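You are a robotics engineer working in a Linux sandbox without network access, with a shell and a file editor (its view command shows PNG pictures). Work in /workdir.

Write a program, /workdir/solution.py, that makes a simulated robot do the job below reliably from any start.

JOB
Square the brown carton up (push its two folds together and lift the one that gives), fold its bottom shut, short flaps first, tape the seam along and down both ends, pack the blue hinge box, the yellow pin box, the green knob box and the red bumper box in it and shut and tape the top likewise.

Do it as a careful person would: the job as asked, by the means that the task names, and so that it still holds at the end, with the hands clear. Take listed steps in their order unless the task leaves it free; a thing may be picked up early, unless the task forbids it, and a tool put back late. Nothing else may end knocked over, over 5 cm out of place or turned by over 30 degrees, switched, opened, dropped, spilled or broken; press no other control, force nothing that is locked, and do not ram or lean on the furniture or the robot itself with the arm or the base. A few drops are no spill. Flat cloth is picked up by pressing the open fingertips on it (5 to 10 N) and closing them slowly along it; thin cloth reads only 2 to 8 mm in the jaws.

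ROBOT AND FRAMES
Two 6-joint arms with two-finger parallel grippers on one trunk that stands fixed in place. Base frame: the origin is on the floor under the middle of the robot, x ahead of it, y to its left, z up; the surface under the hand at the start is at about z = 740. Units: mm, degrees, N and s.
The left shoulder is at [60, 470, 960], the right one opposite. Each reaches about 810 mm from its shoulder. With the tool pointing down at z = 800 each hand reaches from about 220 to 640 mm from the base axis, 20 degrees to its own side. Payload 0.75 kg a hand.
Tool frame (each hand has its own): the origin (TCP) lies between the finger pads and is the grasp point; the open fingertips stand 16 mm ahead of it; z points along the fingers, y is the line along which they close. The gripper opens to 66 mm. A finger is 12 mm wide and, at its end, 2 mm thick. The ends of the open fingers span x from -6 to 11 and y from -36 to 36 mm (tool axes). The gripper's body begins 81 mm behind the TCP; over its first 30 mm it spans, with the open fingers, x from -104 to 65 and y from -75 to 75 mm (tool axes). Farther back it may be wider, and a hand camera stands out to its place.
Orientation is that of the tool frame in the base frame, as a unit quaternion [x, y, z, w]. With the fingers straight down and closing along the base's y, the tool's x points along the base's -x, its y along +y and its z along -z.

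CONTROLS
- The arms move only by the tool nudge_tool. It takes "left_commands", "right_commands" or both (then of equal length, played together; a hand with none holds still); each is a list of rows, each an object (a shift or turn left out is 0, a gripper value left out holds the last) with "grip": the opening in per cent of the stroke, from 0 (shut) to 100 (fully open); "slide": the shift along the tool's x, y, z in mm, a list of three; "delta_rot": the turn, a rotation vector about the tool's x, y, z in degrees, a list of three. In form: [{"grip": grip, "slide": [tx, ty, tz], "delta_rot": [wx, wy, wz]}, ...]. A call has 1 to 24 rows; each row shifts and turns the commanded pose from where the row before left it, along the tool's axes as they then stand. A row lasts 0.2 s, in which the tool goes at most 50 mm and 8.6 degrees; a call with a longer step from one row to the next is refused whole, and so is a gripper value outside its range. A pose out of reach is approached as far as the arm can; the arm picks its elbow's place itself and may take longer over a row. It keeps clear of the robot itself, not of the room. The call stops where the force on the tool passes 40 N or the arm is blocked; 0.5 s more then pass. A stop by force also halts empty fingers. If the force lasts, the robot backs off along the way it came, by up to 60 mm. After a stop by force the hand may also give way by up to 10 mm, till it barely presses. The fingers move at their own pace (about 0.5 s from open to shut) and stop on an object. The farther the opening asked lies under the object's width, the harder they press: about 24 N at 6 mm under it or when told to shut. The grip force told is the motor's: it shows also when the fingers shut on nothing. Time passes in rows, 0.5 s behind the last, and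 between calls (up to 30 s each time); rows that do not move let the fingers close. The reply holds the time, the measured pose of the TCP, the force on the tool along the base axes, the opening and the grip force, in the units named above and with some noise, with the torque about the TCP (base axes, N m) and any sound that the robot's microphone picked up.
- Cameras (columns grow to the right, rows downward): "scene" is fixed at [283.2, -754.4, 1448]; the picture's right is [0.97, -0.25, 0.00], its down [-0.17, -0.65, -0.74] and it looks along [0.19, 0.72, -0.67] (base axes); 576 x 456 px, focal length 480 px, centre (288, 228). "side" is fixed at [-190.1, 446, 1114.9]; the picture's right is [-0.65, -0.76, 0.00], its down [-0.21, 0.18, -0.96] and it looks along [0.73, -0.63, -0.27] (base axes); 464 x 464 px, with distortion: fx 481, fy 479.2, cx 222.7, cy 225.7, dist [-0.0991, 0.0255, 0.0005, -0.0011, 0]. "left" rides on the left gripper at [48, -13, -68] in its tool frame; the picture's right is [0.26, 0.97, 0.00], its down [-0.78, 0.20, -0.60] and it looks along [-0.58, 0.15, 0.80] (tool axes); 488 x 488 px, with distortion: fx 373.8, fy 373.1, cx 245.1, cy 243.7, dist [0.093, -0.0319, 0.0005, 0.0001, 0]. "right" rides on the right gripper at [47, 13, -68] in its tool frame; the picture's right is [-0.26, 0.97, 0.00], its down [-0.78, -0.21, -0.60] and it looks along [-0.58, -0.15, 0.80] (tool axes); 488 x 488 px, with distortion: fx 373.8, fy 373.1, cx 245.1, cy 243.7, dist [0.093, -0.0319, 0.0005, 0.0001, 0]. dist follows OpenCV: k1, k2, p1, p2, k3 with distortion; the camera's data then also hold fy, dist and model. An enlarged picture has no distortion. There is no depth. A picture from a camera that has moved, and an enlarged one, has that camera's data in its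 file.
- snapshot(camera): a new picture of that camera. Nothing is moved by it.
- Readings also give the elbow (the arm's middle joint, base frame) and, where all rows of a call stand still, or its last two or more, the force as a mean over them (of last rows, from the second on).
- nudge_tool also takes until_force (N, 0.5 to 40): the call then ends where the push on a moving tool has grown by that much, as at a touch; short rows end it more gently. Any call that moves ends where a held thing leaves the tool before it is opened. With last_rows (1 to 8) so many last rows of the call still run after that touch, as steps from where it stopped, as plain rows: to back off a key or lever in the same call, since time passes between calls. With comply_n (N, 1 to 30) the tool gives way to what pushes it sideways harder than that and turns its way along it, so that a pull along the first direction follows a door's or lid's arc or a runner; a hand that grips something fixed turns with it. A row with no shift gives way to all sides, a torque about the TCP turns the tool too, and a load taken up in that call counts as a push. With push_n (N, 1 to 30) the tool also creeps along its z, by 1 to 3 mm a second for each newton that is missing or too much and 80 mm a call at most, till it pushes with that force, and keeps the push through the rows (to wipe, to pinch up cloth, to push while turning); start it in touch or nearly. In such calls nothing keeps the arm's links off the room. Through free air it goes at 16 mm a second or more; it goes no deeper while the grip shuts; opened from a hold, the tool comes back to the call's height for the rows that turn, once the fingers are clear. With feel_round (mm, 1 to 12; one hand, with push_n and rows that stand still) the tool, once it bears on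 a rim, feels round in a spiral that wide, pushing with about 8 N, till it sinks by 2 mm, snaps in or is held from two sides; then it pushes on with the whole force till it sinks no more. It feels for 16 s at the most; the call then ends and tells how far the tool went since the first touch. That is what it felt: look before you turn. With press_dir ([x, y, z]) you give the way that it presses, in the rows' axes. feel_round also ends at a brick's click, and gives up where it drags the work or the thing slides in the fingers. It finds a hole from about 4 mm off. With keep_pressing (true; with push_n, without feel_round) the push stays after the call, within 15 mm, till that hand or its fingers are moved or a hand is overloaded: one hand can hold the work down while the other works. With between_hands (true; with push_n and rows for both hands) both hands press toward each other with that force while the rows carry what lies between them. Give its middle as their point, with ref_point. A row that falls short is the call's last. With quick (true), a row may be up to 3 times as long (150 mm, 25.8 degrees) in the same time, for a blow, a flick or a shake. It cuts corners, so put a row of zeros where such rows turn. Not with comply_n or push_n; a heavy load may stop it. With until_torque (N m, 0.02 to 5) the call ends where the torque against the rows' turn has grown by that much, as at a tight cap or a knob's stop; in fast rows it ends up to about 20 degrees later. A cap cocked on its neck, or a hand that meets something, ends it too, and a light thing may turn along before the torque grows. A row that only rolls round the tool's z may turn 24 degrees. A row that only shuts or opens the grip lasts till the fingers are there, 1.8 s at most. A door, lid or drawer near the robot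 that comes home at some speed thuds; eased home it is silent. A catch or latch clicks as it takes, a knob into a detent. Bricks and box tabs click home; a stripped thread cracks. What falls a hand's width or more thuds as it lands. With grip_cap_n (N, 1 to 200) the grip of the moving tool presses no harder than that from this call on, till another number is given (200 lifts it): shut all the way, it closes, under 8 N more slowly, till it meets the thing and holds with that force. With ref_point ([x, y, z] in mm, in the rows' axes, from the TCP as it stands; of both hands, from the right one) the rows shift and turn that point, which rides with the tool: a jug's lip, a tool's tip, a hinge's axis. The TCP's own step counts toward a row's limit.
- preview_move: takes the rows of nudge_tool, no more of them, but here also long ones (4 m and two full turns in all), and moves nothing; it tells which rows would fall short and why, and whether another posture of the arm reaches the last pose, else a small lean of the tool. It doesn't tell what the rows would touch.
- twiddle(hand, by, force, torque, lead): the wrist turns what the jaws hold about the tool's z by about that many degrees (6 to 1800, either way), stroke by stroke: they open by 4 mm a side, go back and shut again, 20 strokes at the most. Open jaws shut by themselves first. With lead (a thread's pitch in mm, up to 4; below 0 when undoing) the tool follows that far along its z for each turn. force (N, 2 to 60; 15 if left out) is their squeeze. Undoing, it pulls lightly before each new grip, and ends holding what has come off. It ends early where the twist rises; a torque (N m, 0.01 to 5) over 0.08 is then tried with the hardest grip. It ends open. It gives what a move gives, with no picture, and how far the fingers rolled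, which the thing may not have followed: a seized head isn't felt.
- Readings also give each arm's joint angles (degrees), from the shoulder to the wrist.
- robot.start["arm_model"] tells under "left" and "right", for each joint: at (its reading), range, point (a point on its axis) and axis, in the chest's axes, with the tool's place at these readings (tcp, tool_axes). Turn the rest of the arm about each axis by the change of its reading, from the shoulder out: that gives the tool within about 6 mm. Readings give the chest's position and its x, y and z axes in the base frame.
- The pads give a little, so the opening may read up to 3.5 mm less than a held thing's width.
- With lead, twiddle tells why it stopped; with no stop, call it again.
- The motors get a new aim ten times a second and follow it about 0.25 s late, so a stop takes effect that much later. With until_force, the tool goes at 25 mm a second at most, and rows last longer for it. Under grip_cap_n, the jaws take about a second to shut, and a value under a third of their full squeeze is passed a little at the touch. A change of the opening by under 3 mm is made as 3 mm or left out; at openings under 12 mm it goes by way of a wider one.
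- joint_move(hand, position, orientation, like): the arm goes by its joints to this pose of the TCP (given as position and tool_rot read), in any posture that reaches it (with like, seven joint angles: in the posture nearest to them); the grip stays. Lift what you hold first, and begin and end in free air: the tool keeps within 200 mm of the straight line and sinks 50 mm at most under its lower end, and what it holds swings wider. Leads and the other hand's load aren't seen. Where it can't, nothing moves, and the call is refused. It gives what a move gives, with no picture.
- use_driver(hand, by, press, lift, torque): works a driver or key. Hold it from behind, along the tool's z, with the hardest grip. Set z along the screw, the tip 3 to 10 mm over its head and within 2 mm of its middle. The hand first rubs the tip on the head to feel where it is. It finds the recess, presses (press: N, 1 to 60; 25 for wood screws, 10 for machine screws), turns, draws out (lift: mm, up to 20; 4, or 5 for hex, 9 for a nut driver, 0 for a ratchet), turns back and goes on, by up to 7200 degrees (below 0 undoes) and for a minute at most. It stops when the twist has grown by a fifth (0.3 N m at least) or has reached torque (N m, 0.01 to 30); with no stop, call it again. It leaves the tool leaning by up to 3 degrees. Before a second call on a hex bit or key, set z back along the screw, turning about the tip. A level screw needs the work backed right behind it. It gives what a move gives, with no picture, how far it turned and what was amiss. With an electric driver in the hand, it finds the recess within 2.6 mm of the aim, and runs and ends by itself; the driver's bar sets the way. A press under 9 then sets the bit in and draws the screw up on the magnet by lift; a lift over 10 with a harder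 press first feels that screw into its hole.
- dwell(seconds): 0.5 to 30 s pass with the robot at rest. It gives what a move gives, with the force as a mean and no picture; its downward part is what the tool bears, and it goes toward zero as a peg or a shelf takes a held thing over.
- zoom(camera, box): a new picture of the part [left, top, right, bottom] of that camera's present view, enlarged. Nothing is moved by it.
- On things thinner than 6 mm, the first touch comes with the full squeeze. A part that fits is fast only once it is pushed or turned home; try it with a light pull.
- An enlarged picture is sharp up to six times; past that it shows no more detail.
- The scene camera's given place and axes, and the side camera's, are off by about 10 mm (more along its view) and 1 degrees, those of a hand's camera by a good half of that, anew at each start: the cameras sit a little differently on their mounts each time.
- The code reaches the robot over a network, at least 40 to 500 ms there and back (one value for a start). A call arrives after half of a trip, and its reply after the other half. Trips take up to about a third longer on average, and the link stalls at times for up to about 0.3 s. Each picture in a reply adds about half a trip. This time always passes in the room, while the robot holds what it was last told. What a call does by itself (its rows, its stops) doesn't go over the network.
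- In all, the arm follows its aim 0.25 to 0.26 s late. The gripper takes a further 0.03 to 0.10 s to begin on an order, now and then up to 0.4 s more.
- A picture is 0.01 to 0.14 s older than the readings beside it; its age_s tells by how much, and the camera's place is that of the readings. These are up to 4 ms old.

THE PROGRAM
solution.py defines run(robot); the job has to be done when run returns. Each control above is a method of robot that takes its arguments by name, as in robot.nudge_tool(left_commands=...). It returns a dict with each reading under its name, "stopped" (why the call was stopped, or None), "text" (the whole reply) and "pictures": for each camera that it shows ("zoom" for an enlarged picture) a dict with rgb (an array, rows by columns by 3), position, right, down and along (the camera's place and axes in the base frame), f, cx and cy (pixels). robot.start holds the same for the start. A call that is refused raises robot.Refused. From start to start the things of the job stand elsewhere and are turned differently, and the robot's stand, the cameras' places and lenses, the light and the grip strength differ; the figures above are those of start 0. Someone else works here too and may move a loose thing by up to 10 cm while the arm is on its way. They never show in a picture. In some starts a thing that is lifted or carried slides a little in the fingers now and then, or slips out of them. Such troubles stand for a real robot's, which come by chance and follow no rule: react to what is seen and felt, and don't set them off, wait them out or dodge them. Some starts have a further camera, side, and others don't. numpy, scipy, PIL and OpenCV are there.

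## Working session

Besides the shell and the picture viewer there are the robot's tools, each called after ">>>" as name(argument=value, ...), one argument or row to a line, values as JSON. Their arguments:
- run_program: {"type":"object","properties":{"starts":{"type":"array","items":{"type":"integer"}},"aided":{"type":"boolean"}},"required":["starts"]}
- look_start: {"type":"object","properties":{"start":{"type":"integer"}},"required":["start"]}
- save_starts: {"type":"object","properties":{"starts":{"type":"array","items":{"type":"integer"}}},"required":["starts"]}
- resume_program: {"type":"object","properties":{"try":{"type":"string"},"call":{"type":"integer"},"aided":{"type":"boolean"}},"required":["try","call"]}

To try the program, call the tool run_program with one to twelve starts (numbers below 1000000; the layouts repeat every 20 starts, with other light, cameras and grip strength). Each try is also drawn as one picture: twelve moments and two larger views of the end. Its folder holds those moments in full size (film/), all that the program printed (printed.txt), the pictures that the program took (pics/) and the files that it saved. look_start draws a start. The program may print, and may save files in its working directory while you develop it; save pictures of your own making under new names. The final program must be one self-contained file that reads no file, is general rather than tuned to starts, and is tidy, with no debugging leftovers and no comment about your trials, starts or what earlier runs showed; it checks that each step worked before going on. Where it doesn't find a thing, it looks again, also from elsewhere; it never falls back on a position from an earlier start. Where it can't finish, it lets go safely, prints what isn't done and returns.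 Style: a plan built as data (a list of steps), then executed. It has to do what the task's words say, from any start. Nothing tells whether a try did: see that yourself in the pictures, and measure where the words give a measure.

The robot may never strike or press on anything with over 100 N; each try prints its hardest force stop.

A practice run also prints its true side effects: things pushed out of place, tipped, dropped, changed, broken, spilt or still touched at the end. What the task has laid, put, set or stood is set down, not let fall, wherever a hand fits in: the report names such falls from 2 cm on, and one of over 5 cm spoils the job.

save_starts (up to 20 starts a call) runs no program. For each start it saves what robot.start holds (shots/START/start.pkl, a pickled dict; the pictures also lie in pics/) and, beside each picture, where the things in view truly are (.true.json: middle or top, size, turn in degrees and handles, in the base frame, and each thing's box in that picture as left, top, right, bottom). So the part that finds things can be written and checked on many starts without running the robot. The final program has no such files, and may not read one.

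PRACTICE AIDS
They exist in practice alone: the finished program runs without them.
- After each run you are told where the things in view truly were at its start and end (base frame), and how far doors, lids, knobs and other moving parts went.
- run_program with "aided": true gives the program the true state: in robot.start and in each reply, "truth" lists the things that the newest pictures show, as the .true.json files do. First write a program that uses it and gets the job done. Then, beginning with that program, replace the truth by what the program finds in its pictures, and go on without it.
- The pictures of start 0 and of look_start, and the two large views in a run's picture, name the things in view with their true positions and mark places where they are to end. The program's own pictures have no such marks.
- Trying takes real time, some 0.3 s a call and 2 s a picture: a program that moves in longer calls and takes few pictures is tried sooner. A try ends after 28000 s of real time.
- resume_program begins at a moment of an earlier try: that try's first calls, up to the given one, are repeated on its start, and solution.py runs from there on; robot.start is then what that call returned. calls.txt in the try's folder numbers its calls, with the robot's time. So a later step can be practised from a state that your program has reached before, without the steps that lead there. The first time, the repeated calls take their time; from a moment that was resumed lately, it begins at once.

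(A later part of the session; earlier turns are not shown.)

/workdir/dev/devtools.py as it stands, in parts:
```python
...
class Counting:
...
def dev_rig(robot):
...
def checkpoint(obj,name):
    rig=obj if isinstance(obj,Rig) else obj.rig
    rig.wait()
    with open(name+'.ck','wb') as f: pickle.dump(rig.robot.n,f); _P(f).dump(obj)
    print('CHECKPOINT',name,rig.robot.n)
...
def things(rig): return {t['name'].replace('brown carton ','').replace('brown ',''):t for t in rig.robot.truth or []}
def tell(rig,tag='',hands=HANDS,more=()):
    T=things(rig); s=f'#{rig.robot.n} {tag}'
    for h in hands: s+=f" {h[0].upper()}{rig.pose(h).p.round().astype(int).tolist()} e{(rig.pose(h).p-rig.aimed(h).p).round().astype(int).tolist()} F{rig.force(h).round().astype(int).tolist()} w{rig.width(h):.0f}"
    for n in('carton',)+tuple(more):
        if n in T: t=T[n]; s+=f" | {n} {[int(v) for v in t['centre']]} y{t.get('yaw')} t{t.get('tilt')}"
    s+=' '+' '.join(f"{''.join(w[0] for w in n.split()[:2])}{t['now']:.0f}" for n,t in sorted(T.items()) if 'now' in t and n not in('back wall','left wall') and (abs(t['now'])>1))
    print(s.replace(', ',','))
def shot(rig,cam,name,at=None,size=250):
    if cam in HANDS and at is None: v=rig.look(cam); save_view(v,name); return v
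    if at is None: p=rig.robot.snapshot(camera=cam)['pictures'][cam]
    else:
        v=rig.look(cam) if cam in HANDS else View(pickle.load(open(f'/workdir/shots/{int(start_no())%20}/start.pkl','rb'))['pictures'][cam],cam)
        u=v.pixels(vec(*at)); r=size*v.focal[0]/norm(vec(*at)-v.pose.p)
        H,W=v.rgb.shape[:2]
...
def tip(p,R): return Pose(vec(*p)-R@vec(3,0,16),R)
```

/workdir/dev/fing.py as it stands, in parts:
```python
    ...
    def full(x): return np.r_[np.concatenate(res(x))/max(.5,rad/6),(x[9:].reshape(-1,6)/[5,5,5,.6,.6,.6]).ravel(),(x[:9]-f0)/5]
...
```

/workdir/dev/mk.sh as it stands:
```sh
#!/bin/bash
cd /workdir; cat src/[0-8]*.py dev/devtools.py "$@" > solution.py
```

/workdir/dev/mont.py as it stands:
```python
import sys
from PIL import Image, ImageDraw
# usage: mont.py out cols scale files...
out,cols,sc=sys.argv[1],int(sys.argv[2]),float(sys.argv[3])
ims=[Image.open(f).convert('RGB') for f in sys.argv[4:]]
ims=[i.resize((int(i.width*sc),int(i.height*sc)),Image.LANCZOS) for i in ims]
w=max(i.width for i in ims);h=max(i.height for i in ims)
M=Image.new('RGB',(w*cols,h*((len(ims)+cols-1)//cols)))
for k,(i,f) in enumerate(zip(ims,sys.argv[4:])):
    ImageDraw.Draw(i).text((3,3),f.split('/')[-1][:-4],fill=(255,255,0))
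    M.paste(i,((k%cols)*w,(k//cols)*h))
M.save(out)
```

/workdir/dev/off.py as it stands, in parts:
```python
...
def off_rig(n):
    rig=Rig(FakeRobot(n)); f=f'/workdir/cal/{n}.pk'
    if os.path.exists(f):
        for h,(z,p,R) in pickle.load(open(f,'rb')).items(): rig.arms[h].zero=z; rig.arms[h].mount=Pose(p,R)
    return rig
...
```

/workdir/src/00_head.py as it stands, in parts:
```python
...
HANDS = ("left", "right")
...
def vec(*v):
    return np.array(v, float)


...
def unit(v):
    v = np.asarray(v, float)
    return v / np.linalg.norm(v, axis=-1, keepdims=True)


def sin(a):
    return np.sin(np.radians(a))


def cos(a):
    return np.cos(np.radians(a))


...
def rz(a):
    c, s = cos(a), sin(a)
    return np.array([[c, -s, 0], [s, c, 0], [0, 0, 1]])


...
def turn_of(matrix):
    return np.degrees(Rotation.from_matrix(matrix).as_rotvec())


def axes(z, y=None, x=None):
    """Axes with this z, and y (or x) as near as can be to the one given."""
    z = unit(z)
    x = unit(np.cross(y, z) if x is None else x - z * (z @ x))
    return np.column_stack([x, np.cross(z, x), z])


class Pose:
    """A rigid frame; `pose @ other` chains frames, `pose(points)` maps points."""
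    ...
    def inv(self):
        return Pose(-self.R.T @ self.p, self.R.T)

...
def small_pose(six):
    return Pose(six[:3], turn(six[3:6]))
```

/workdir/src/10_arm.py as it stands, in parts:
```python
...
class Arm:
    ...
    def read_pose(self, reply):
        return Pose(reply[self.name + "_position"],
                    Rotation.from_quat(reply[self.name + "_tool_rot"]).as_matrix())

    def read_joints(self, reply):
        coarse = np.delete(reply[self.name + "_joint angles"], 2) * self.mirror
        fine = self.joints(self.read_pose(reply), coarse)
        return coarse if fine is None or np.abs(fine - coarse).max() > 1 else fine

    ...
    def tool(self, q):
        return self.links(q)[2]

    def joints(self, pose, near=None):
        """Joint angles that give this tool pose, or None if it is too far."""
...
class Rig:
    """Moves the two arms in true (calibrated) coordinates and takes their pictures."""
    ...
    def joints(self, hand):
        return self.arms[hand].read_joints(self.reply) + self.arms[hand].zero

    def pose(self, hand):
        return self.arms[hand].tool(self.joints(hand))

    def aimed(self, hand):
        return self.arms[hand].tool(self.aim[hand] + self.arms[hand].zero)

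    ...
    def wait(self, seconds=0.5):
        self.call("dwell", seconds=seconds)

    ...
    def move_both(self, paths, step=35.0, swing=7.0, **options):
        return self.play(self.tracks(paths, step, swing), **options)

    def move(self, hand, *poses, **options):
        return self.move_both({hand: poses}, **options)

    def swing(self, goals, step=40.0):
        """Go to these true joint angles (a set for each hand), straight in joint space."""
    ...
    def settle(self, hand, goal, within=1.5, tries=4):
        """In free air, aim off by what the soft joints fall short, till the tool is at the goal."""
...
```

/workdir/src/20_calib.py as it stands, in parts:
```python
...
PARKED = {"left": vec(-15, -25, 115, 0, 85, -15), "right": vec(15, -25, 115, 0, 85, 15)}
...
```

View /workdir/tmp/a.png

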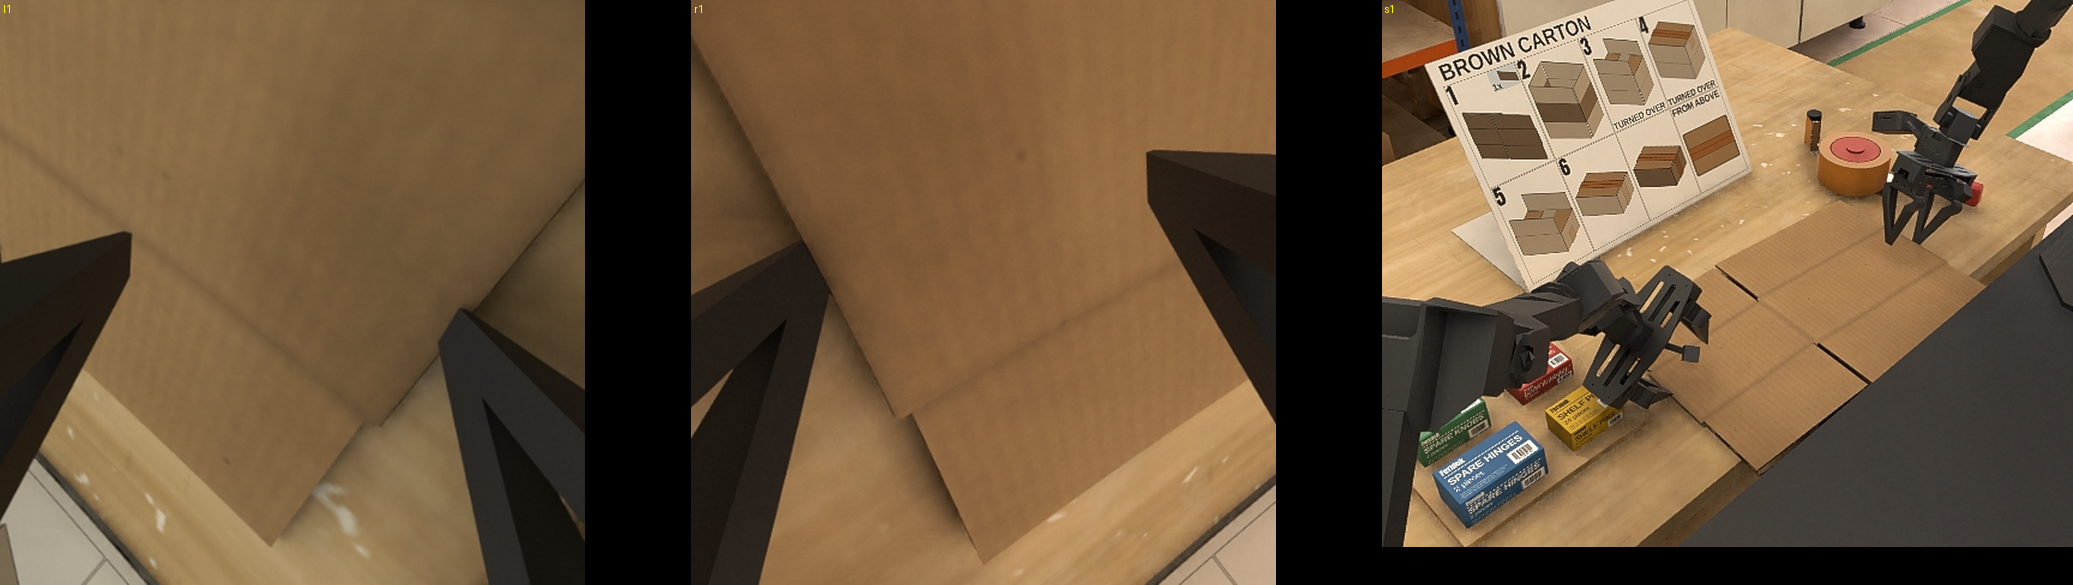

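```bash
cd /workdir; python3 -c "
import json,glob,pickle
names=set()
for n in range(20):
    T={}
    for f in glob.glob(f'shots/{n}/pics/*.true.json'):
        for t in json.load(open(f))['things']: T[t['name']]=t
    names|=set(T)
    s=f'{n:2d}'
    for k in T:
        if k=='brown carton' or 'gun' in k or 'board' in k or 'leaf' in k or 'yellow' in k or 'red b' in k and 'goal' not in k or 'sheet' in k:
            t=T[k]; s+=f\" {k.split()[-1][:5]}{[int(v) for v in t.get('centre',t.get('top'))][:2]}{t.get('yaw',0):.0f}\"
    st=pickle.load(open(f'shots/{n}/start.pkl','rb'))
    print(s.replace(', ',','),[round(v) for v in st['chest position']],[round(v) for v in st['pictures']['scene']['position']])
print([n for n in names if 'carton' not in n])
"
```

```text
 0 carto[431,-144]-105 box[395,65]-90 box[485,65]-90 [0, 0, 960] [283, -754, 1448]
 1 carto[467,-139]-100 box[397,81]-94 box[487,75]-94 board[446,138]-94 [0, 0, 960] [-42, -713, 1864]
 2 carto[435,-176]-86 box[395,65]-90 box[485,65]-90 board[440,125]-90 leafl[763,-198]-99 [0, 0, 960] [78, 504, 1924]
 3 carto[427,-151]-87 box[392,66]-83 box[481,76]-83 board[429,131]-83 [0, 0, 960] [473, -648, 1574]
 4 carto[453,-137]-90 box[400,71]-92 box[490,68]-92 board[447,130]-92 [0, 0, 960] [138, -613, 1541]
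 5 carto[431,-179]-107 box[397,78]-97 box[487,66]-97 board[450,132]-97 [0, 0, 960] [-31, 256, 1573]
 6 carto[458,-142]-89 box[398,87]-74 box[485,111]-74 board[425,156]-74 [0, 0, 960] [24, -1174, 2078]
 7 carto[435,-149]-89 box[395,73]-92 box[485,69]-92 board[442,131]-92 [0, 0, 960] [168, -746, 1438]
 8 carto[413,-172]-100 box[397,74]-90 box[487,74]-90 board[442,134]-90 [0, 0, 960] [210, -828, 1387]
 9 carto[419,-130]-91 box[392,73]-91 box[482,71]-91 [0, 0, 960] [191, -763, 1391]
10 carto[416,-170]-76 box[395,65]-90 box[485,65]-90 board[440,125]-90 [0, 0, 960] [328, -978, 1757]
11 carto[444,-178]-95 box[395,65]-90 box[485,65]-90 board[440,125]-90 [0, 0, 960] [177, 528, 1492]
12 carto[465,-182]-89 box[397,68]-87 box[487,72]-87 board[439,130]-87 [0, 0, 960] [251, -783, 1471]
13 carto[466,-178]-92 box[397,85]-104 box[484,62]-104 board[455,131]-104 [0, 0, 960] [292, -765, 1502]
14 carto[449,-124]-100 box[392,77]-88 box[482,79]-88 board[435,138]-88 [0, 0, 960] [-646, -910, 1834]
15 carto[422,-169]-105 box[399,104]-113 box[482,68]-113 board[464,141]-113 [0, 0, 960] [146, -692, 1518]
16 carto[463,-189]-83 box[397,59]-69 box[481,92]-69 board[417,131]-69 [0, 0, 960] [38, -824, 1362]
17 carto[440,-150]-90 box[395,65]-90 box[485,65]-90 board[440,125]-90 [0, 0, 960] [-103, 375, 1425]
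18 carto[440,-150]-90 box[395,65]-90 box[485,65]-90 board[440,125]-90 [0, 0, 960] [253, -651, 1559]
19 carto[440,-150]-90 box[395,65]-90 box[485,65]-90 board[440,125]-90 [0, 0, 960] [243, -723, 1487]
['blue hinge box', 'red bumper box', 'green knob box', 'yellow pin box', 'spares board']
```

```bash
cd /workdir
python3 - <<'E'
import re
s=open('dev/devtools.py').read()
s=s.replace("    print(s.replace(', ',','))\n","""    print(s.replace(', ',','))
    log(rig,tag)
LOG=[]
def log(rig,tag=''):
    LOG.append(dict(tag=tag,aim={h:rig.aim[h].copy() for h in HANDS},q={h:rig.arms[h].read_joints(rig.reply) for h in HANDS},reply={k:v for k,v in rig.reply.items() if k not in('pictures','text')}))
    pickle.dump(LOG,open('log.pk','wb'))
""")
open('dev/devtools.py','w').write(s)
E
cat > dev/e8.py <<'E'
def chisel(p,heading,pitch,width=66):
    d=unit(heading); z=d*cos(pitch)-Z*sin(pitch); R=axes(z,x=-X)
    s=np.sign(R[2,1]); 
    return Pose(vec(*p)-R@vec(3,-s*(width/2+1),16),R)
def lowtip(rig,h,width=66):
    P=rig.pose(h); s=np.sign(P.R[2,1]); return P(vec(3,-s*(width/2+1),16))
def run(robot):
    rig=dev_rig(robot)
    rig.swing(PARKED); shot(rig,'right','r0'); log(rig)
    P=tip((440,-235,753),axes(-Z,y=Y))
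    rig.swing({'right':rig.arms['right'].joints(P+Z*100)}); log(rig); rig.move('right',P+Z*10); log(rig); rig.move('right',P+Z*-9,step=5); tell(rig)
    rig.move('right',P+vec(-75,-10,-9),step=15); tell(rig)
    rig.move('right',rig.pose('right')+Z*100); tell(rig)
    c=things(rig)['carton']; C=Pose(c['centre'],rz(c['yaw']+90))
    L=chisel(C(vec(0,130,-2)),-Y,70); R=chisel(C(vec(0,-300,-2)),Y,70)
    rig.swing({'left':rig.arms['left'].joints(L+Z*150),'right':rig.arms['right'].joints(R+Z*150)}); log(rig)
    rig.move_both({'left':[L+Z*15],'right':[R+Z*15]}); log(rig)
    rig.settle('left',L+Z*15); rig.settle('right',R+Z*15); log(rig)
    for k in range(5):
        rig.move_both({h:[rig.aimed(h)+Z*(-13 if k==0 else -4)] for h in HANDS},step=4); tell(rig); print('    tips',lowtip(rig,'left'),lowtip(rig,'right'))
    rig.move_both({h:[rig.aimed(h)+Z*15] for h in HANDS},step=4); log(rig)
    checkpoint(rig,'a')
    L=L+vec(0,-6,2); R=R+vec(0,6,9.5)
    rig.settle('left',L,0.7,6); rig.settle('right',R,0.7,6); tell(rig); print('    tips',lowtip(rig,'left'),lowtip(rig,'right'))
    shot(rig,'right','r1');shot(rig,'left','l1')
    for k in range(12):
        dl=(L.p-rig.pose('left').p)*[.8,0,.8]-Y*4; dr=(R.p+Z*max(0,k-2)*2-rig.pose('right').p)*[.8,0,.8]+Y*4
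        ok=rig.move_both({'left':[rig.aimed('left')+dl],'right':[rig.aimed('right')+dr]},step=4); tell(rig); print('    tips',lowtip(rig,'left'),lowtip(rig,'right'))
        if k==3: shot(rig,'right','r2');shot(rig,'left','l2')
        if not ok or things(rig)['right wall']['now']>6: break
    shot(rig,'scene','s1',(440,-230,800),350)
E
dev/mk.sh dev/e8.py
```

```text
(no output)
```

>>> run_program(
  starts=[17],
  aided=true,
)

```text
start 17: the program ran to its end; ended at 53 s after 46 calls; force stops 1, the hardest at 41 N; side effects: spares carton is still touched; spares carton back is still touched; picture: runs/015_start17/film.png
truly, at the start (base frame, mm): brown carton middle [440.0, -150.0, 742.0], turned -90.0 degrees; blue hinge box middle [395.0, 180.0, 769.0], turned -90.0 degrees; brown carton inside top [395.0, -150.0, 828.0], turned -90.0 degrees; yellow pin box middle [395.0, 65.0, 764.0], turned -90.0 degrees; green knob box middle [485.0, 180.0, 769.0], turned -90.0 degrees; red bumper box middle [485.0, 65.0, 761.0], turned -90.0 degrees; spares board middle [440.0, 125.0, 744.0], turned -90.0 degrees; brown carton left bottom flap middle [350.0, -115.0, 749.0], turned to 0.0 degrees (shut 90.0, open 0.0); brown carton front bottom flap middle [346.0, -150.0, 742.0], turned to 0.0 degrees (shut 90.0, open 0.0); brown carton left wall middle [440.0, -115.0, 749.0], turned to 2.0 degrees (shut 90.0, open 0.0); brown carton back bottom flap middle [346.0, -320.0, 752.0], turned to 0.0 degrees (shut 90.0, open 0.0); brown carton back wall middle [440.0, -320.0, 752.0], turned to 178.0 degrees (shut 90.0, open 0.0); brown carton right bottom flap middle [350.0, -355.0, 745.0], turned to -0.0 degrees (shut 90.0, open 0.0); brown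 carton left top flap middle [530.0, -115.0, 749.0], turned to 0.0 degrees (shut 90.0, open 0.0); brown carton front top flap middle [534.0, -150.0, 742.0], turned to 0.0 degrees (shut 90.0, open 0.0); brown carton right wall middle [440.0, -355.0, 745.0], turned to 2.0 degrees (shut 90.0, open 0.0)
truly, at the end (base frame, mm): brown carton middle [385.0, -159.0, 742.0], turned -92.0 degrees; blue hinge box middle [395.0, 180.0, 769.0], turned -90.0 degrees; brown carton inside top [340.0, -157.0, 828.0], turned -92.0 degrees; yellow pin box middle [395.0, 65.0, 764.0], turned -90.0 degrees; green knob box middle [485.0, 180.0, 769.0], turned -90.0 degrees; red bumper box middle [485.0, 65.0, 761.0], turned -90.0 degrees; brown carton left wall middle [386.0, -124.0, 755.0], turned to 6.3 degrees (shut 90.0, open 0.0); brown carton right wall middle [376.0, -364.0, 751.0], turned to 6.3 degrees (shut 90.0, open 0.0); brown carton back wall middle [378.0, -328.0, 764.0], turned to 173.7 degrees (shut 90.0, open 0.0); brown carton left top flap middle [476.0, -127.0, 755.0], turned to 0.0 degrees (shut 90.0, open 0.0); brown carton right top flap middle [466.0, -367.0, 751.0], turned to -0.0 degrees (shut 90.0, open 0.0); brown carton right bottom flap middle [286.0, -360.0, 751.0], turned to -0.0 degrees (shut 90.0, open 0.0); brown carton left bottom flap middle [296.0, -120.0, 755.0], turned to 0.0 degrees (shut 90.0, open 0.0); brown carton front top flap middle [478.0, -163.0, 742.0], turned to 0.0 degrees (shut 90.0, open 0.0); brown carton back top flap middle [471.0, -332.0, 764.0], turned to 0.0 degrees (shut 90.0, open 0.0); brown carton back bottom flap middle [284.0, -324.0, 764.0], turned to 0.0 degrees (shut 90.0, open 0.0)
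truly, parts that move: brown carton left bottom flap turns from 90 (shut) to 0 (open) degrees: 0 at the start, 0 to 0 on the way, 0 at the end; brown carton front bottom flap turns from 90 (shut) to 0 (open) degrees: 0 at the start, 0 to 0 on the way, 0 at the end; brown carton left wall turns from 90 (shut) to 0 (open) degrees: 2 at the start, 2 to 6.3 on the way, 6.3 at the end; brown carton back bottom flap turns from 90 (shut) to 0 (open) degrees: 0 at the start, 0 to 0 on the way, 0 at the end; brown carton back wall turns from 90 (shut) to 0 (open) degrees: 178 at the start, 173.7 to 178 on the way, 173.7 at the end; brown carton right bottom flap turns from 90 (shut) to 0 (open) degrees: -0 at the start, -0 to -0 on the way, -0 at the end; brown carton left top flap turns from 90 (shut) to 0 (open) degrees: 0 at the start, 0 to 0 on the way, 0 at the end; brown carton front top flap turns from 90 (shut) to 0 (open) degrees: 0 at the start, 0 to 0 on the way, 0 at the end
8] e[2,1,5] F[-9,12,7] w66 R[372,-432,767] e[-2,6,6] F[-8,-1,17] w66 | carton [379,-158,742] y-92.0 t0 rw2
    tips [383.8 -29.3 741.4] [ 369.2 -458.7  740.2]
#21  L[387,-56,768] e[2,0,9] F[-6,8,8] w66 R[373,-433,767] e[-1,6,10] F[-10,-2,28] w65 | carton [379,-158,742] y-92.0 t0 rw2
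    tips [384.1 -29.9 741.2] [ 369.5 -459.1  739.8]
   #22 stopped: stopped in row 1 (right hand): the force on the tool passed its limit at 41 N (the readings are from after the stop); the commanded pose is now the measured one
#22  L[387,-57,769] e[0,0,0] F[5,-6,3] w66 R[372,-433,767] e[0,0,0] F[-2,-1,7] w65 | carton [379,-158,742] y-92.0 t0 rw2
    tips [384.5 -30.7 741.6] [ 369.2 -458.8  740.3]
CHECKPOINT a 24
#32  L[387,-61,768] e[4,-1,5] F[2,-2,3] w66 R[371,-426,776] e[0,-3,-3] F[3,-2,-4] w66 | carton [379,-158,742] y-92.0 t0 rw2
    tips [383.4 -35.1 741.5] [ 368.2 -452.3  749.7]
#35  L[387,-62,768] e[5,3,5] F[-8,14,5] w66 R[370,-422,777] e[-1,-3,-2] F[-1,-1,-1] w66 | carton [379,-158,742] y-92.0 t0 rw2
    tips [383.4 -35.2 741.5] [ 367.3 -448.7  749.9]
#36  L[388,-64,768] e[6,5,4] F[-9,17,5] w66 R[371,-421,776] e[-2,-6,-2] F[-1,-4,-2] w66 | carton [380,-159,742] y-92.0 t0 rw2
    tips [384.3 -37.1 741.6] [ 367.8 -447.5  749.8]
#37  L[390,-65,768] e[8,7,4] F[-10,19,6] w66 R[372,-421,777] e[-1,-11,-2] F[-5,-6,-1] w66 | carton [382,-160,742] y-92.0 t0 rw2
    tips [386.1 -38.1 741.7] [ 368.4 -448.   750.1]
#38  L[390,-65,768] e[11,11,3] F[-11,21,6] w66 R[373,-421,776] e[1,-14,-3] F[-4,-8,-1] w66 | carton [382,-160,742] y-92.0 t0 rw2
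    tips [386.3 -38.3 741.7] [ 369.9 -447.9  749.9]
#41  L[391,-66,768] e[15,15,2] F[-9,22,8] w66 R[374,-421,777] e[2,-18,-6] F[4,-12,-5] w66 | carton [383,-160,742] y-92.0 t0 rw2
    tips [387.2 -38.7 741.8] [ 369.9 -448.   750.3]
#42  L[391,-66,768] e[19,18,1] F[-12,26,9] w66 R[375,-421,782] e[5,-22,-5] F[5,-14,-6] w66 | carton [383,-160,742] y-92.0 t0 rw4
    tips [387.5 -38.9 741.7] [ 371.3 -447.7  755.5]
#43  L[393,-66,767] e[24,23,0] F[-10,27,8] w66 R[372,-421,783] e[5,-26,-6] F[6,-17,-4] w66 | carton [383,-160,742] y-92.0 t0 rw4
    tips [388.6 -38.6 741.7] [ 368.  -447.8  756.6]
#44  L[394,-66,767] e[30,27,-1] F[-10,30,8] w66 R[373,-420,786] e[6,-29,-6] F[4,-19,-5] w66 | carton [384,-160,742] y-92.0 t0 rw5
    tips [389.8 -38.2 741.9] [ 368.8 -447.   759.7]
#45  L[395,-65,767] e[37,31,-2] F[-9,29,8] w66 R[373,-419,789] e[8,-33,-5] F[4,-22,-4] w66 | carton [385,-159,742] y-92.0 t0 rw6
    tips [390.1 -37.9 741.9] [ 369.3 -446.3  762.7]
```

```bash
cd /workdir; cat > dev/stiff.py <<'E'
exec(open('/workdir/dev/off.py').read())
rig=off_rig(17)
L=sum([pickle.load(open(f,'rb')) for f in sys.argv[1:]],[])
def jac(arm,q):
    T=arm.tool(q); J=np.zeros((6,6))
    for k in range(6):
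        U=arm.tool(q+0.01*(np.arange(6)==k)); J[:3,k]=(U.p-T.p)/np.radians(.01)/1000; J[3:,k]=turn_of(U.R@T.R.T)/.01
    return J
np.set_printoptions(precision=2)
for h in HANDS:
    arm=rig.arms[h]; A=[];B=[]
    for e in L:
        q=e['q'][h]; r=e['reply']; w=np.r_[r[h+'_wrist_force'],r[h+'_moment']]
        A.append(q-e['aim'][h]); B.append(jac(arm,q).T@w)
        print(h[0],A[-1],B[-1])
    A=np.array(A);B=np.array(B)
    for k in range(6):
        p=np.polyfit(A[:,k],B[:,k],1); print(h,k,p.round(3),np.std(B[:,k]-np.polyval(p,A[:,k])).round(3))
E
python3 dev/stiff.py runs/015_start17/log.pk; sed -n 1,22p runs/015_start17/printed.txt
```

```text
l [ 0.52 -0.1   0.24 -0.81 -0.33  0.34] [-0.24 -0.17 -1.72 -0.28 -0.88 -0.09]
l [ 0.62 -0.26  0.46 -0.85 -0.28  0.33] [-0.23 -0.24 -1.61 -0.27 -0.74 -0.12]
l [ 0.64 -0.29  0.5  -0.85 -0.29  0.35] [-0.31  0.05 -1.55 -0.31 -0.96 -0.1 ]
l [ 0.63 -0.31  0.53 -0.85 -0.31  0.34] [-0.3  -0.4  -1.78 -0.31 -0.73 -0.11]
l [ 0.65 -0.33  0.57 -0.85 -0.32  0.36] [ 0.1   0.12 -1.19  0.02 -0.74 -0.08]
l [ 0.67 -0.35  0.61 -0.85 -0.33  0.38] [-0.1  -0.24 -1.52 -0.14 -0.72 -0.1 ]
l [ 0.19 -0.21  0.43  0.29  0.38  0.22] [-0.34  1.62  3.6   0.32  3.01  0.12]
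l [ 0.08 -0.73 -0.1   0.16  0.59 -0.42] [ 0.34 -1.77 -1.21 -0.06 -0.35 -0.06]
l [ 0.19  0.79 -0.24  0.23  0.27 -0.09] [ 0.13  0.11 -0.85 -0.02 -0.8  -0.03]
l [ 0.18 -0.1  -0.17  0.22  0.54 -0.32] [-0.44  0.16  2.5   0.07  2.14 -0.05]
l [ 0.16 -0.03 -0.3   0.31  0.68 -0.3 ] [ 0.   -0.06  2.59  0.17  2.3  -0.06]
l [ 0.19 -0.26 -0.64  0.31  1.18 -0.27] [-0.79 -1.29  2.38  0.01  2.63 -0.06]
l [ 0.21 -0.6  -0.74  0.3   1.52 -0.34] [-0.19 -2.89  0.65 -0.07  1.9  -0.14]
l [0. 0. 0. 0. 0. 0.] [ 0.83 -2.79 -2.85 -0.06 -1.26 -0.08]
l [ 0.04  1.08  0.39 -0.19 -0.07  0.52] [ 0.05  3.04  0.78  0.19 -0.53  0.08]
l [ 0.28 -0.2  -0.54  0.02  0.1   0.16] [ 0.54 -2.29 -1.68  0.06 -0.49  0.04]
l [ 0.52 -0.71  0.53 -0.16 -0.08  0.44] [0.39 0.05 3.11 0.33 2.73 0.02]
l [ 0.64 -0.72  0.58  0.16  0.15  0.14] [0.61 0.39 3.74 0.48 3.25 0.05]
l [ 0.92 -0.59  0.32  0.49  0.67  0.07] [ 0.89  0.2   4.12  0.58  3.81 -0.01]
l [ 1.32 -0.96  1.17  0.44  0.34  0.23] [0.99 0.5  4.58 0.66 4.18 0.05]
l [ 1.71 -0.79  0.89  0.77  0.87  0.04] [ 2.08 -0.45  4.02  0.89  4.13  0.03]
l [ 2.19 -0.85  1.14  0.8   0.93  0.28] [ 2.   -0.05  5.01  0.98  4.96  0.04]
l [ 2.71 -0.97  1.54  1.06  0.8   0.39] [3.61 0.51 5.38 1.42 5.07 0.08]
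l [ 3.27 -0.78  1.25  1.54  1.19  0.11] [4.75 1.13 5.97 1.79 5.41 0.17]
l [ 3.9  -0.71  1.3   1.78  1.21  0.18] [4.63 0.45 5.49 1.74 5.26 0.18]
left 0 [ 1.35 -0.45] 0.513
left 1 [0.57 0.03] 1.236
left 2 [2.5  0.55] 2.385
left 3 [0.74 0.22] 0.277
left 4 [3.1  0.54] 1.587
left 5 [ 0.08 -0.02] 0.086
r [ 0.06  0.53 -0.22  0.62 -0.11  0.11] [ 0.34 -0.37 -2.04  0.32 -0.92  0.1 ]
r [-0.31 -0.03  0.28  0.6   0.33 -0.62] [ 0.22  0.61  2.81 -0.08  1.79 -0.12]
r [-0.35 -0.35 -1.02  0.53  0.95 -0.5 ] [-0.06 -1.26 -0.92  0.04 -0.16  0.07]
r [-0.36 -0.71 -1.    0.55  1.28 -0.54] [-0.54 -4.89 -2.14 -0.3   0.49  0.04]
r [-1.05 -0.69 -1.63 -0.12 -0.15 -0.88] [-1.13 -5.78 -5.97 -0.73 -1.66 -0.22]
r [ 0.02  0.79  0.49  0.7   0.03 -0.39] [ 0.69  1.62  0.97  0.25 -0.06  0.03]
r [ 0.25  0.87 -0.08  0.74 -0.21 -0.19] [-0.22  0.12 -2.03  0.31 -1.44  0.05]
r [ 0.27 -0.65  0.19  1.46  0.64 -1.  ] [ 0.16 -0.98 -1.05  0.28 -0.02  0.03]
r [ 0.52  0.33  0.37  1.69  0.27 -1.24] [ 0.18  0.49  0.36 -0.04 -0.08 -0.03]
r [ 0.53 -0.42  0.36  1.46  0.71 -0.64] [ 0.18 -0.05  1.44 -0.14  0.89  0.03]
r [ 0.51 -0.39  0.32  1.47  0.74 -0.66] [ 0.41 -0.11  1.3  -0.03  0.88  0.06]
r [ 0.27 -0.92  0.26  1.28  1.4  -0.44] [-0.06 -3.54  1.19 -0.18  1.65  0.21]
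r [ 0.11 -1.64  0.42  1.18  1.75 -0.14] [-0.72 -6.28  0.77 -0.25  2.03  0.38]
r [0. 0. 0. 0. 0. 0.] [-0.28 -1.8  -0.2  -0.2   0.23 -0.04]
r [ 0.06  0.81 -0.11 -0.21 -0.14 -0.14] [-0.18  1.36  0.1  -0.19 -0.61 -0.07]
r [-0.45  0.34  0.17  0.18 -0.59 -0.7 ] [-0.66  0.43 -1.07 -0.08 -0.95 -0.05]
r [-0.6   0.31  0.16 -0.03 -0.16 -0.6 ] [-0.08  0.42  0.51 -0.28  0.09 -0.12]
r [-1.03  0.16  0.34 -0.18 -0.24 -0.68] [-1.01  0.78  0.59 -0.54 -0.27 -0.07]
r [-1.71  0.01  0.38 -0.63 -0.25 -0.38] [-1.59  1.04  2.11 -0.9   0.24 -0.02]
r [-2.24  0.34  0.2  -0.76 -0.6  -0.3 ] [-2.35  1.08  1.64 -1.12 -0.23 -0.04]
r [-2.83  0.93 -0.05 -0.88 -0.96 -0.55] [-3.93  0.81 -1.35 -1.14 -2.12 -0.03]
r [-3.42  0.87 -0.24 -0.94 -1.17 -0.74] [-4.67  0.56 -1.92 -1.38 -2.64 -0.09]
r [-4.04  0.94 -0.12 -1.33 -1.27 -0.95] [-5.26  0.29 -2.13 -1.71 -2.73 -0.19]
r [-4.45  0.84 -0.12 -1.67 -1.43 -0.53] [-6.16  0.7  -1.26 -2.03 -2.87 -0.08]
r [-4.99  0.63 -0.13 -1.89 -1.46 -0.62] [-6.93  0.33 -1.64 -2.23 -3.09 -0.09]
right 0 [ 1.3  -0.04] 0.438
right 1 [ 2.57 -0.87] 1.29
right 2 [ 2.96 -0.3 ] 1.106
right 3 [ 0.63 -0.59] 0.339
right 4 [ 1.45 -0.42] 0.689
right 5 [0.17 0.08] 0.108
#5  L[295,407,1057] e[-1,0,-2] F[3,-3,4] w66 R[448,-234,769] e[5,1,9] F[0,-1,12] w66 | carton [440,-150,742] y-90.0 t0 rw2
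#6  L[295,407,1056] e[-1,0,-2] F[4,-1,2] w66 R[385,-242,770] e[17,3,10] F[10,3,11] w66 | carton [382,-158,742] y-91.0 t0 rw2
#7  L[295,407,1056] e[-2,0,-2] F[3,-2,3] w66 R[380,-243,863] e[-5,-1,-8] F[-1,2,-4] w66 | carton [379,-158,742] y-92.0 t0 rw2
#18  L[386,-55,772] e[2,2,1] F[-7,10,3] w66 R[372,-432,772] e[-2,7,3] F[-4,0,3] w66 | carton [379,-158,742] y-92.0 t0 rw2
    tips [383.2 -28.5 745.5] [ 368.8 -458.2  745. ]
#19  L[386,-55,768] e[1,2,1] F[-7,11,4] w66 R[372,-432,768] e[-2,7,3] F[-4,1,3] w66 | carton [379,-158,742] y-92.0 t0 rw2
    tips [383.2 -28.4 741.4] [ 369.  -458.3  741. ]
#20  L[386,-56,768] e[2,1,5] F[-9,12,7] w66 R[372,-432,767] e[-2,6,6] F[-8,-1,17] w66 | carton [379,-158,742] y-92.0 t0 rw2
    tips [383.8 -29.3 741.4] [ 369.2 -458.7  740.2]
#21  L[387,-56,768] e[2,0,9] F[-6,8,8] w66 R[373,-433,767] e[-1,6,10] F[-10,-2,28] w65 | carton [379,-158,742] y-92.0 t0 rw2
    tips [384.1 -29.9 741.2] [ 369.5 -459.1  739.8]
   #22 stopped: stopped in row 1 (right hand): the force on the tool passed its limit at 41 N (the readings are from after the stop); the commanded pose is now the measured one
#22  L[387,-57,769] e[0,0,0] F[5,-6,3] w66 R[372,-433,767] e[0,0,0] F[-2,-1,7] w65 | carton [379,-158,742] y-92.0 t0 rw2
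    tips [384.5 -30.7 741.6] [ 369.2 -458.8  740.3]
CHECKPOINT a 24
#32  L[387,-61,768] e[4,-1,5] F[2,-2,3] w66 R[371,-426,776] e[0,-3,-3] F[3,-2,-4] w66 | carton [379,-158,742] y-92.0 t0 rw2
    tips [383.4 -35.1 741.5] [ 368.2 -452.3  749.7]
#35  L[387,-62,768] e[5,3,5] F[-8,14,5] w66 R[370,-422,777] e[-1,-3,-2] F[-1,-1,-1] w66 | carton [379,-158,742] y-92.0 t0 rw2
    tips [383.4 -35.2 741.5] [ 367.3 -448.7  749.9]
#36  L[388,-64,768] e[6,5,4] F[-9,17,5] w66 R[371,-421,776] e[-2,-6,-2] F[-1,-4,-2] w66 | carton [380,-159,742] y-92.0 t0 rw2
    tips [384.3 -37.1 741.6] [ 367.8 -447.5  749.8]
#37  L[390,-65,768] e[8,7,4] F[-10,19,6] w66 R[372,-421,777] e[-1,-11,-2] F[-5,-6,-1] w66 | carton [382,-160,742] y-92.0 t0 rw2
```

```bash
cd /workdir; cat > dev/e9.py <<'E'
def run(robot):
    rig=Rig(Counting(robot)); rng=np.random.default_rng(1)
    rig.swing(PARKED); log(rig)
    base={'left':vec(-30,5,95,0,60,0),'right':vec(30,5,95,0,60,0)}
    for k in range(14):
        g={h:base[h]+rng.uniform(-1,1,6)*(15,18,18,50,30,80) for h in HANDS}
        g={h:(q if rig.arms[h].tool(q).p[2]>880 and rig.arms[h].tool(q).p[0]<560 and abs(rig.arms[h].tool(q).p[1])>130 else base[h]+rng.uniform(-1,1,6)*(8,4,4,50,20,80)+vec(0,-15,5,0,20,0)) for h,q in g.items()}
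        rig.swing(g); log(rig,'big')
        if k%4==0: rig.wait(1); log(rig,'wait')
        for j in range(3):
            g={h:q+rng.uniform(-1,1,6)*(3 if j<2 else 1) for h,q in g.items()}
            rig.swing(g,step=(40,4,4)[j]); log(rig,'small')
E
dev/mk.sh dev/e9.py
```

```text
(no output)
```

>>> run_program(
  starts=[17],
)

```text
start 17: the program ran to its end; ended at 118 s after 61 calls; force stops 0; side effects: none; picture: runs/016_start17/film.png
truly, at the start (base frame, mm): brown carton middle [440.0, -150.0, 742.0], turned -90.0 degrees; blue hinge box middle [395.0, 180.0, 769.0], turned -90.0 degrees; brown carton inside top [395.0, -150.0, 828.0], turned -90.0 degrees; yellow pin box middle [395.0, 65.0, 764.0], turned -90.0 degrees; green knob box middle [485.0, 180.0, 769.0], turned -90.0 degrees; red bumper box middle [485.0, 65.0, 761.0], turned -90.0 degrees; spares board middle [440.0, 125.0, 744.0], turned -90.0 degrees; brown carton left bottom flap middle [350.0, -115.0, 749.0], turned to 0.0 degrees (shut 90.0, open 0.0); brown carton front bottom flap middle [346.0, -150.0, 742.0], turned to 0.0 degrees (shut 90.0, open 0.0); brown carton left wall middle [440.0, -115.0, 749.0], turned to 2.0 degrees (shut 90.0, open 0.0); brown carton back bottom flap middle [346.0, -320.0, 752.0], turned to 0.0 degrees (shut 90.0, open 0.0); brown carton back wall middle [440.0, -320.0, 752.0], turned to 178.0 degrees (shut 90.0, open 0.0); brown carton right bottom flap middle [350.0, -355.0, 745.0], turned to -0.0 degrees (shut 90.0, open 0.0); brown carton left top flap middle [530.0, -115.0, 749.0], turned to 0.0 degrees (shut 90.0, open 0.0); brown carton front top flap middle [534.0, -150.0, 742.0], turned to 0.0 degrees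 (shut 90.0, open 0.0); brown carton right wall middle [440.0, -355.0, 745.0], turned to 2.0 degrees (shut 90.0, open 0.0)
truly, at the end (base frame, mm): brown carton middle [440.0, -150.0, 742.0], turned -90.0 degrees; blue hinge box middle [395.0, 180.0, 769.0], turned -90.0 degrees; brown carton inside top [395.0, -150.0, 828.0], turned -90.0 degrees; yellow pin box middle [395.0, 65.0, 764.0], turned -90.0 degrees; green knob box middle [485.0, 180.0, 769.0], turned -90.0 degrees; red bumper box middle [485.0, 65.0, 761.0], turned -90.0 degrees; spares board middle [440.0, 125.0, 744.0], turned -90.0 degrees; brown carton back bottom flap middle [346.0, -320.0, 752.0], turned to 0.0 degrees (shut 90.0, open 0.0); brown carton front bottom flap middle [346.0, -150.0, 742.0], turned to 0.0 degrees (shut 90.0, open 0.0); brown carton left bottom flap middle [350.0, -115.0, 749.0], turned to 0.0 degrees (shut 90.0, open 0.0); brown carton right bottom flap middle [350.0, -355.0, 745.0], turned to -0.0 degrees (shut 90.0, open 0.0); brown carton back wall middle [440.0, -320.0, 752.0], turned to 178.0 degrees (shut 90.0, open 0.0); brown carton left wall middle [440.0, -115.0, 749.0], turned to 2.0 degrees (shut 90.0, open 0.0); brown carton right wall middle [440.0, -355.0, 745.0], turned to 2.0 degrees (shut 90.0, open 0.0); brown carton back top flap middle [534.0, -320.0, 752.0], turned to 0.0 degrees (shut 90.0, open 0.0); brown carton left top flap middle [530.0, -115.0, 749.0], turned to 0.0 degrees (shut 90.0, open 0.0)
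truly, parts that move: brown carton left bottom flap turns from 90 (shut) to 0 (open) degrees: 0 at the start, 0 to 0 on the way, 0 at the end; brown carton front bottom flap turns from 90 (shut) to 0 (open) degrees: 0 at the start, 0 to 0 on the way, 0 at the end; brown carton left wall turns from 90 (shut) to 0 (open) degrees: 2 at the start, 2 to 2 on the way, 2 at the end; brown carton back bottom flap turns from 90 (shut) to 0 (open) degrees: 0 at the start, 0 to 0 on the way, 0 at the end; brown carton back wall turns from 90 (shut) to 0 (open) degrees: 178 at the start, 178 to 178 on the way, 178 at the end; brown carton right bottom flap turns from 90 (shut) to 0 (open) degrees: -0 at the start, -0 to -0 on the way, -0 at the end; brown carton left top flap turns from 90 (shut) to 0 (open) degrees: 0 at the start, 0 to 0 on the way, 0 at the end; brown carton front top flap turns from 90 (shut) to 0 (open) degrees: 0 at the start, 0 to 0 on the way, 0 at the end
```

```bash
cd /workdir; cat > dev/fric.py <<'E'
exec(open('/workdir/dev/off.py').read())
rig=off_rig(17)
L=pickle.load(open(sys.argv[1],'rb'))
np.set_printoptions(precision=2)
im=np.full((440,1320,3),255,np.uint8)
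for r,h in enumerate(HANDS):
    for k in range(6):
        ox,oy=k*220+110,r*220+110
        cv2.line(im,(ox-100,oy),(ox+100,oy),(200,200,200)); cv2.line(im,(ox,oy-100),(ox,oy+100),(200,200,200))
        for t in(-1,1): cv2.line(im,(ox-100,oy+50*t),(ox+100,oy+50*t),(230,230,230))
        for a,b in zip(L,L[1:]):
            mv=b['aim'][h][k]-a['q'][h][k]; err=b['q'][h][k]-b['aim'][h][k]
            c={'big':(255,0,0),'small':(0,0,255),'wait':(0,160,0)}[b['tag']]
            cv2.circle(im,(int(ox+np.clip(mv,-5,5)*20),int(oy-err*50)),2,c,-1)
Image.fromarray(im).save('/workdir/tmp/a.png')
E
python3 dev/fric.py runs/016_start17/log.pk
```

```text
(no output)
```

View /workdir/tmp/a.png

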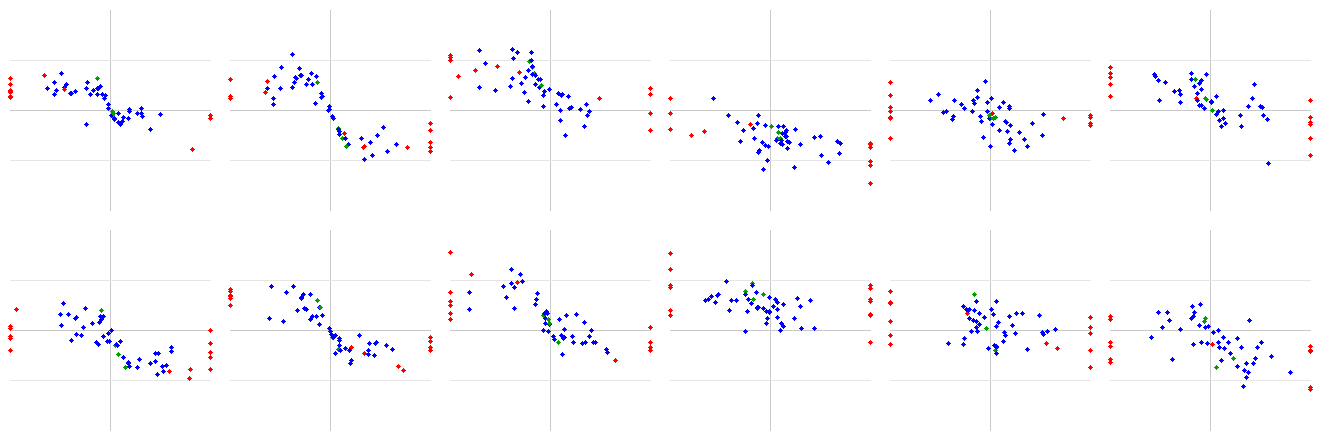

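```bash
cd /workdir; cat >> dev/fric.py <<'E'
for h in HANDS:
    arm=rig.arms[h]
    MV=np.array([b['aim'][h]-a['q'][h] for a,b in zip(L,L[1:])]); ER=np.array([b['q'][h]-b['aim'][h] for b in L[1:]]); Q=np.array([b['q'][h] for b in L[1:]])
    RES=ER.copy()
    for k in range(6):
        f=lambda p:np.clip(-MV[:,k],p[0]-p[1],p[0]+p[1])-ER[:,k]
        p=least_squares(f,[0,.3]).x; RES[:,k]=f(p); print(h,k,p,RES[:,k].std().round(2))
    for name,E in(('raw',ER),('model',RES)):
        d=np.array([arm.tool(q).p-arm.tool(q-e).p for q,e in zip(Q,E)]); print(name,np.sqrt((d**2).mean(0)),np.abs(d).max(0))
    print(np.corrcoef(RES.T)[0], np.corrcoef(RES.T)[1], np.corrcoef(RES.T)[2])
E
python3 dev/fric.py runs/016_start17/log.pk
```

```text
left 0 [0.12 0.29] 0.16
left 1 [-0.06  0.6 ] 0.19
left 2 [0.42 0.38] 0.26
left 3 [-0.59  0.15] 0.28
left 4 [-0.14  0.17] 0.26
left 5 [0.15 0.3 ] 0.28
raw [2.42 2.07 5.08] [ 4.95  4.9  14.67]
model [0.95 1.04 1.43] [2.68 3.14 3.87]
[ 1.    0.31 -0.13 -0.55  0.17  0.58] [ 0.31  1.   -0.54 -0.22  0.2   0.26] [-0.13 -0.54  1.    0.13 -0.47 -0.12]
right 0 [-0.27  0.35] 0.22
right 1 [0.09 0.47] 0.18
right 2 [0.31 0.47] 0.25
right 3 [0.54 0.15] 0.27
right 4 [0.08 0.14] 0.3
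right 5 [-0.28  0.31] 0.33
raw [2.38 2.71 4.99] [ 5.45  5.44 13.94]
model [0.98 1.7  1.47] [3.39 3.95 3.74]
[ 1.    0.34 -0.17 -0.14 -0.16  0.61] [ 0.34  1.   -0.47  0.19  0.1   0.01] [-0.17 -0.47  1.    0.29 -0.37 -0.21]
```

```bash
cd /workdir; cat >> dev/fric.py <<'E'
print('--- with start offset')
for h in HANDS:
    arm=rig.arms[h]; T0=arm.read_pose(rig.robot.start); print(T0.p, turn_of(T0.R@axes(-Z,y=Y).T))
    def res(p):
        D=T0@small_pose(p[12:])@T0.inv()
        A=np.array([arm.joints(D@arm.tool(b['aim'][h]),b['aim'][h]) for b in L[1:]])
        Q=np.array([b['q'][h] for b in L]); return np.clip(Q[:-1]-A,p[:6]-p[6:12],p[:6]+p[6:12])-(Q[1:]-A)
    p=least_squares(lambda p:np.r_[res(p).ravel(),0.05*p[12:]],np.r_[np.zeros(6),np.full(6,.3),np.zeros(6)]).x
    print(p[:6],p[6:12],p[12:],res(p).std(0))
E
python3 dev/fric.py runs/016_start17/log.pk | sed -n '/---/,$p'
```

```text
--- with start offset
[ 335.3  111.4 1045. ] [ 0.92  0.8  -0.23]
[-0.01  0.8   0.72 -0.25 -0.11  0.  ] [0.3  0.6  0.37 0.25 0.15 0.29] [ 0.08  0.09 -9.2   0.88 -0.93 -0.04] [0.15 0.18 0.24 0.26 0.24 0.24]
[ 315.4 -159.9 1061.4] [-0.92  0.57  0.23]
[0.02 0.9  0.09 0.03 0.05 0.04] [0.35 0.49 0.46 0.25 0.12 0.33] [ 1.47 -1.78 -5.17 -0.67 -0.38  0.03] [0.17 0.19 0.25 0.25 0.24 0.27]
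```

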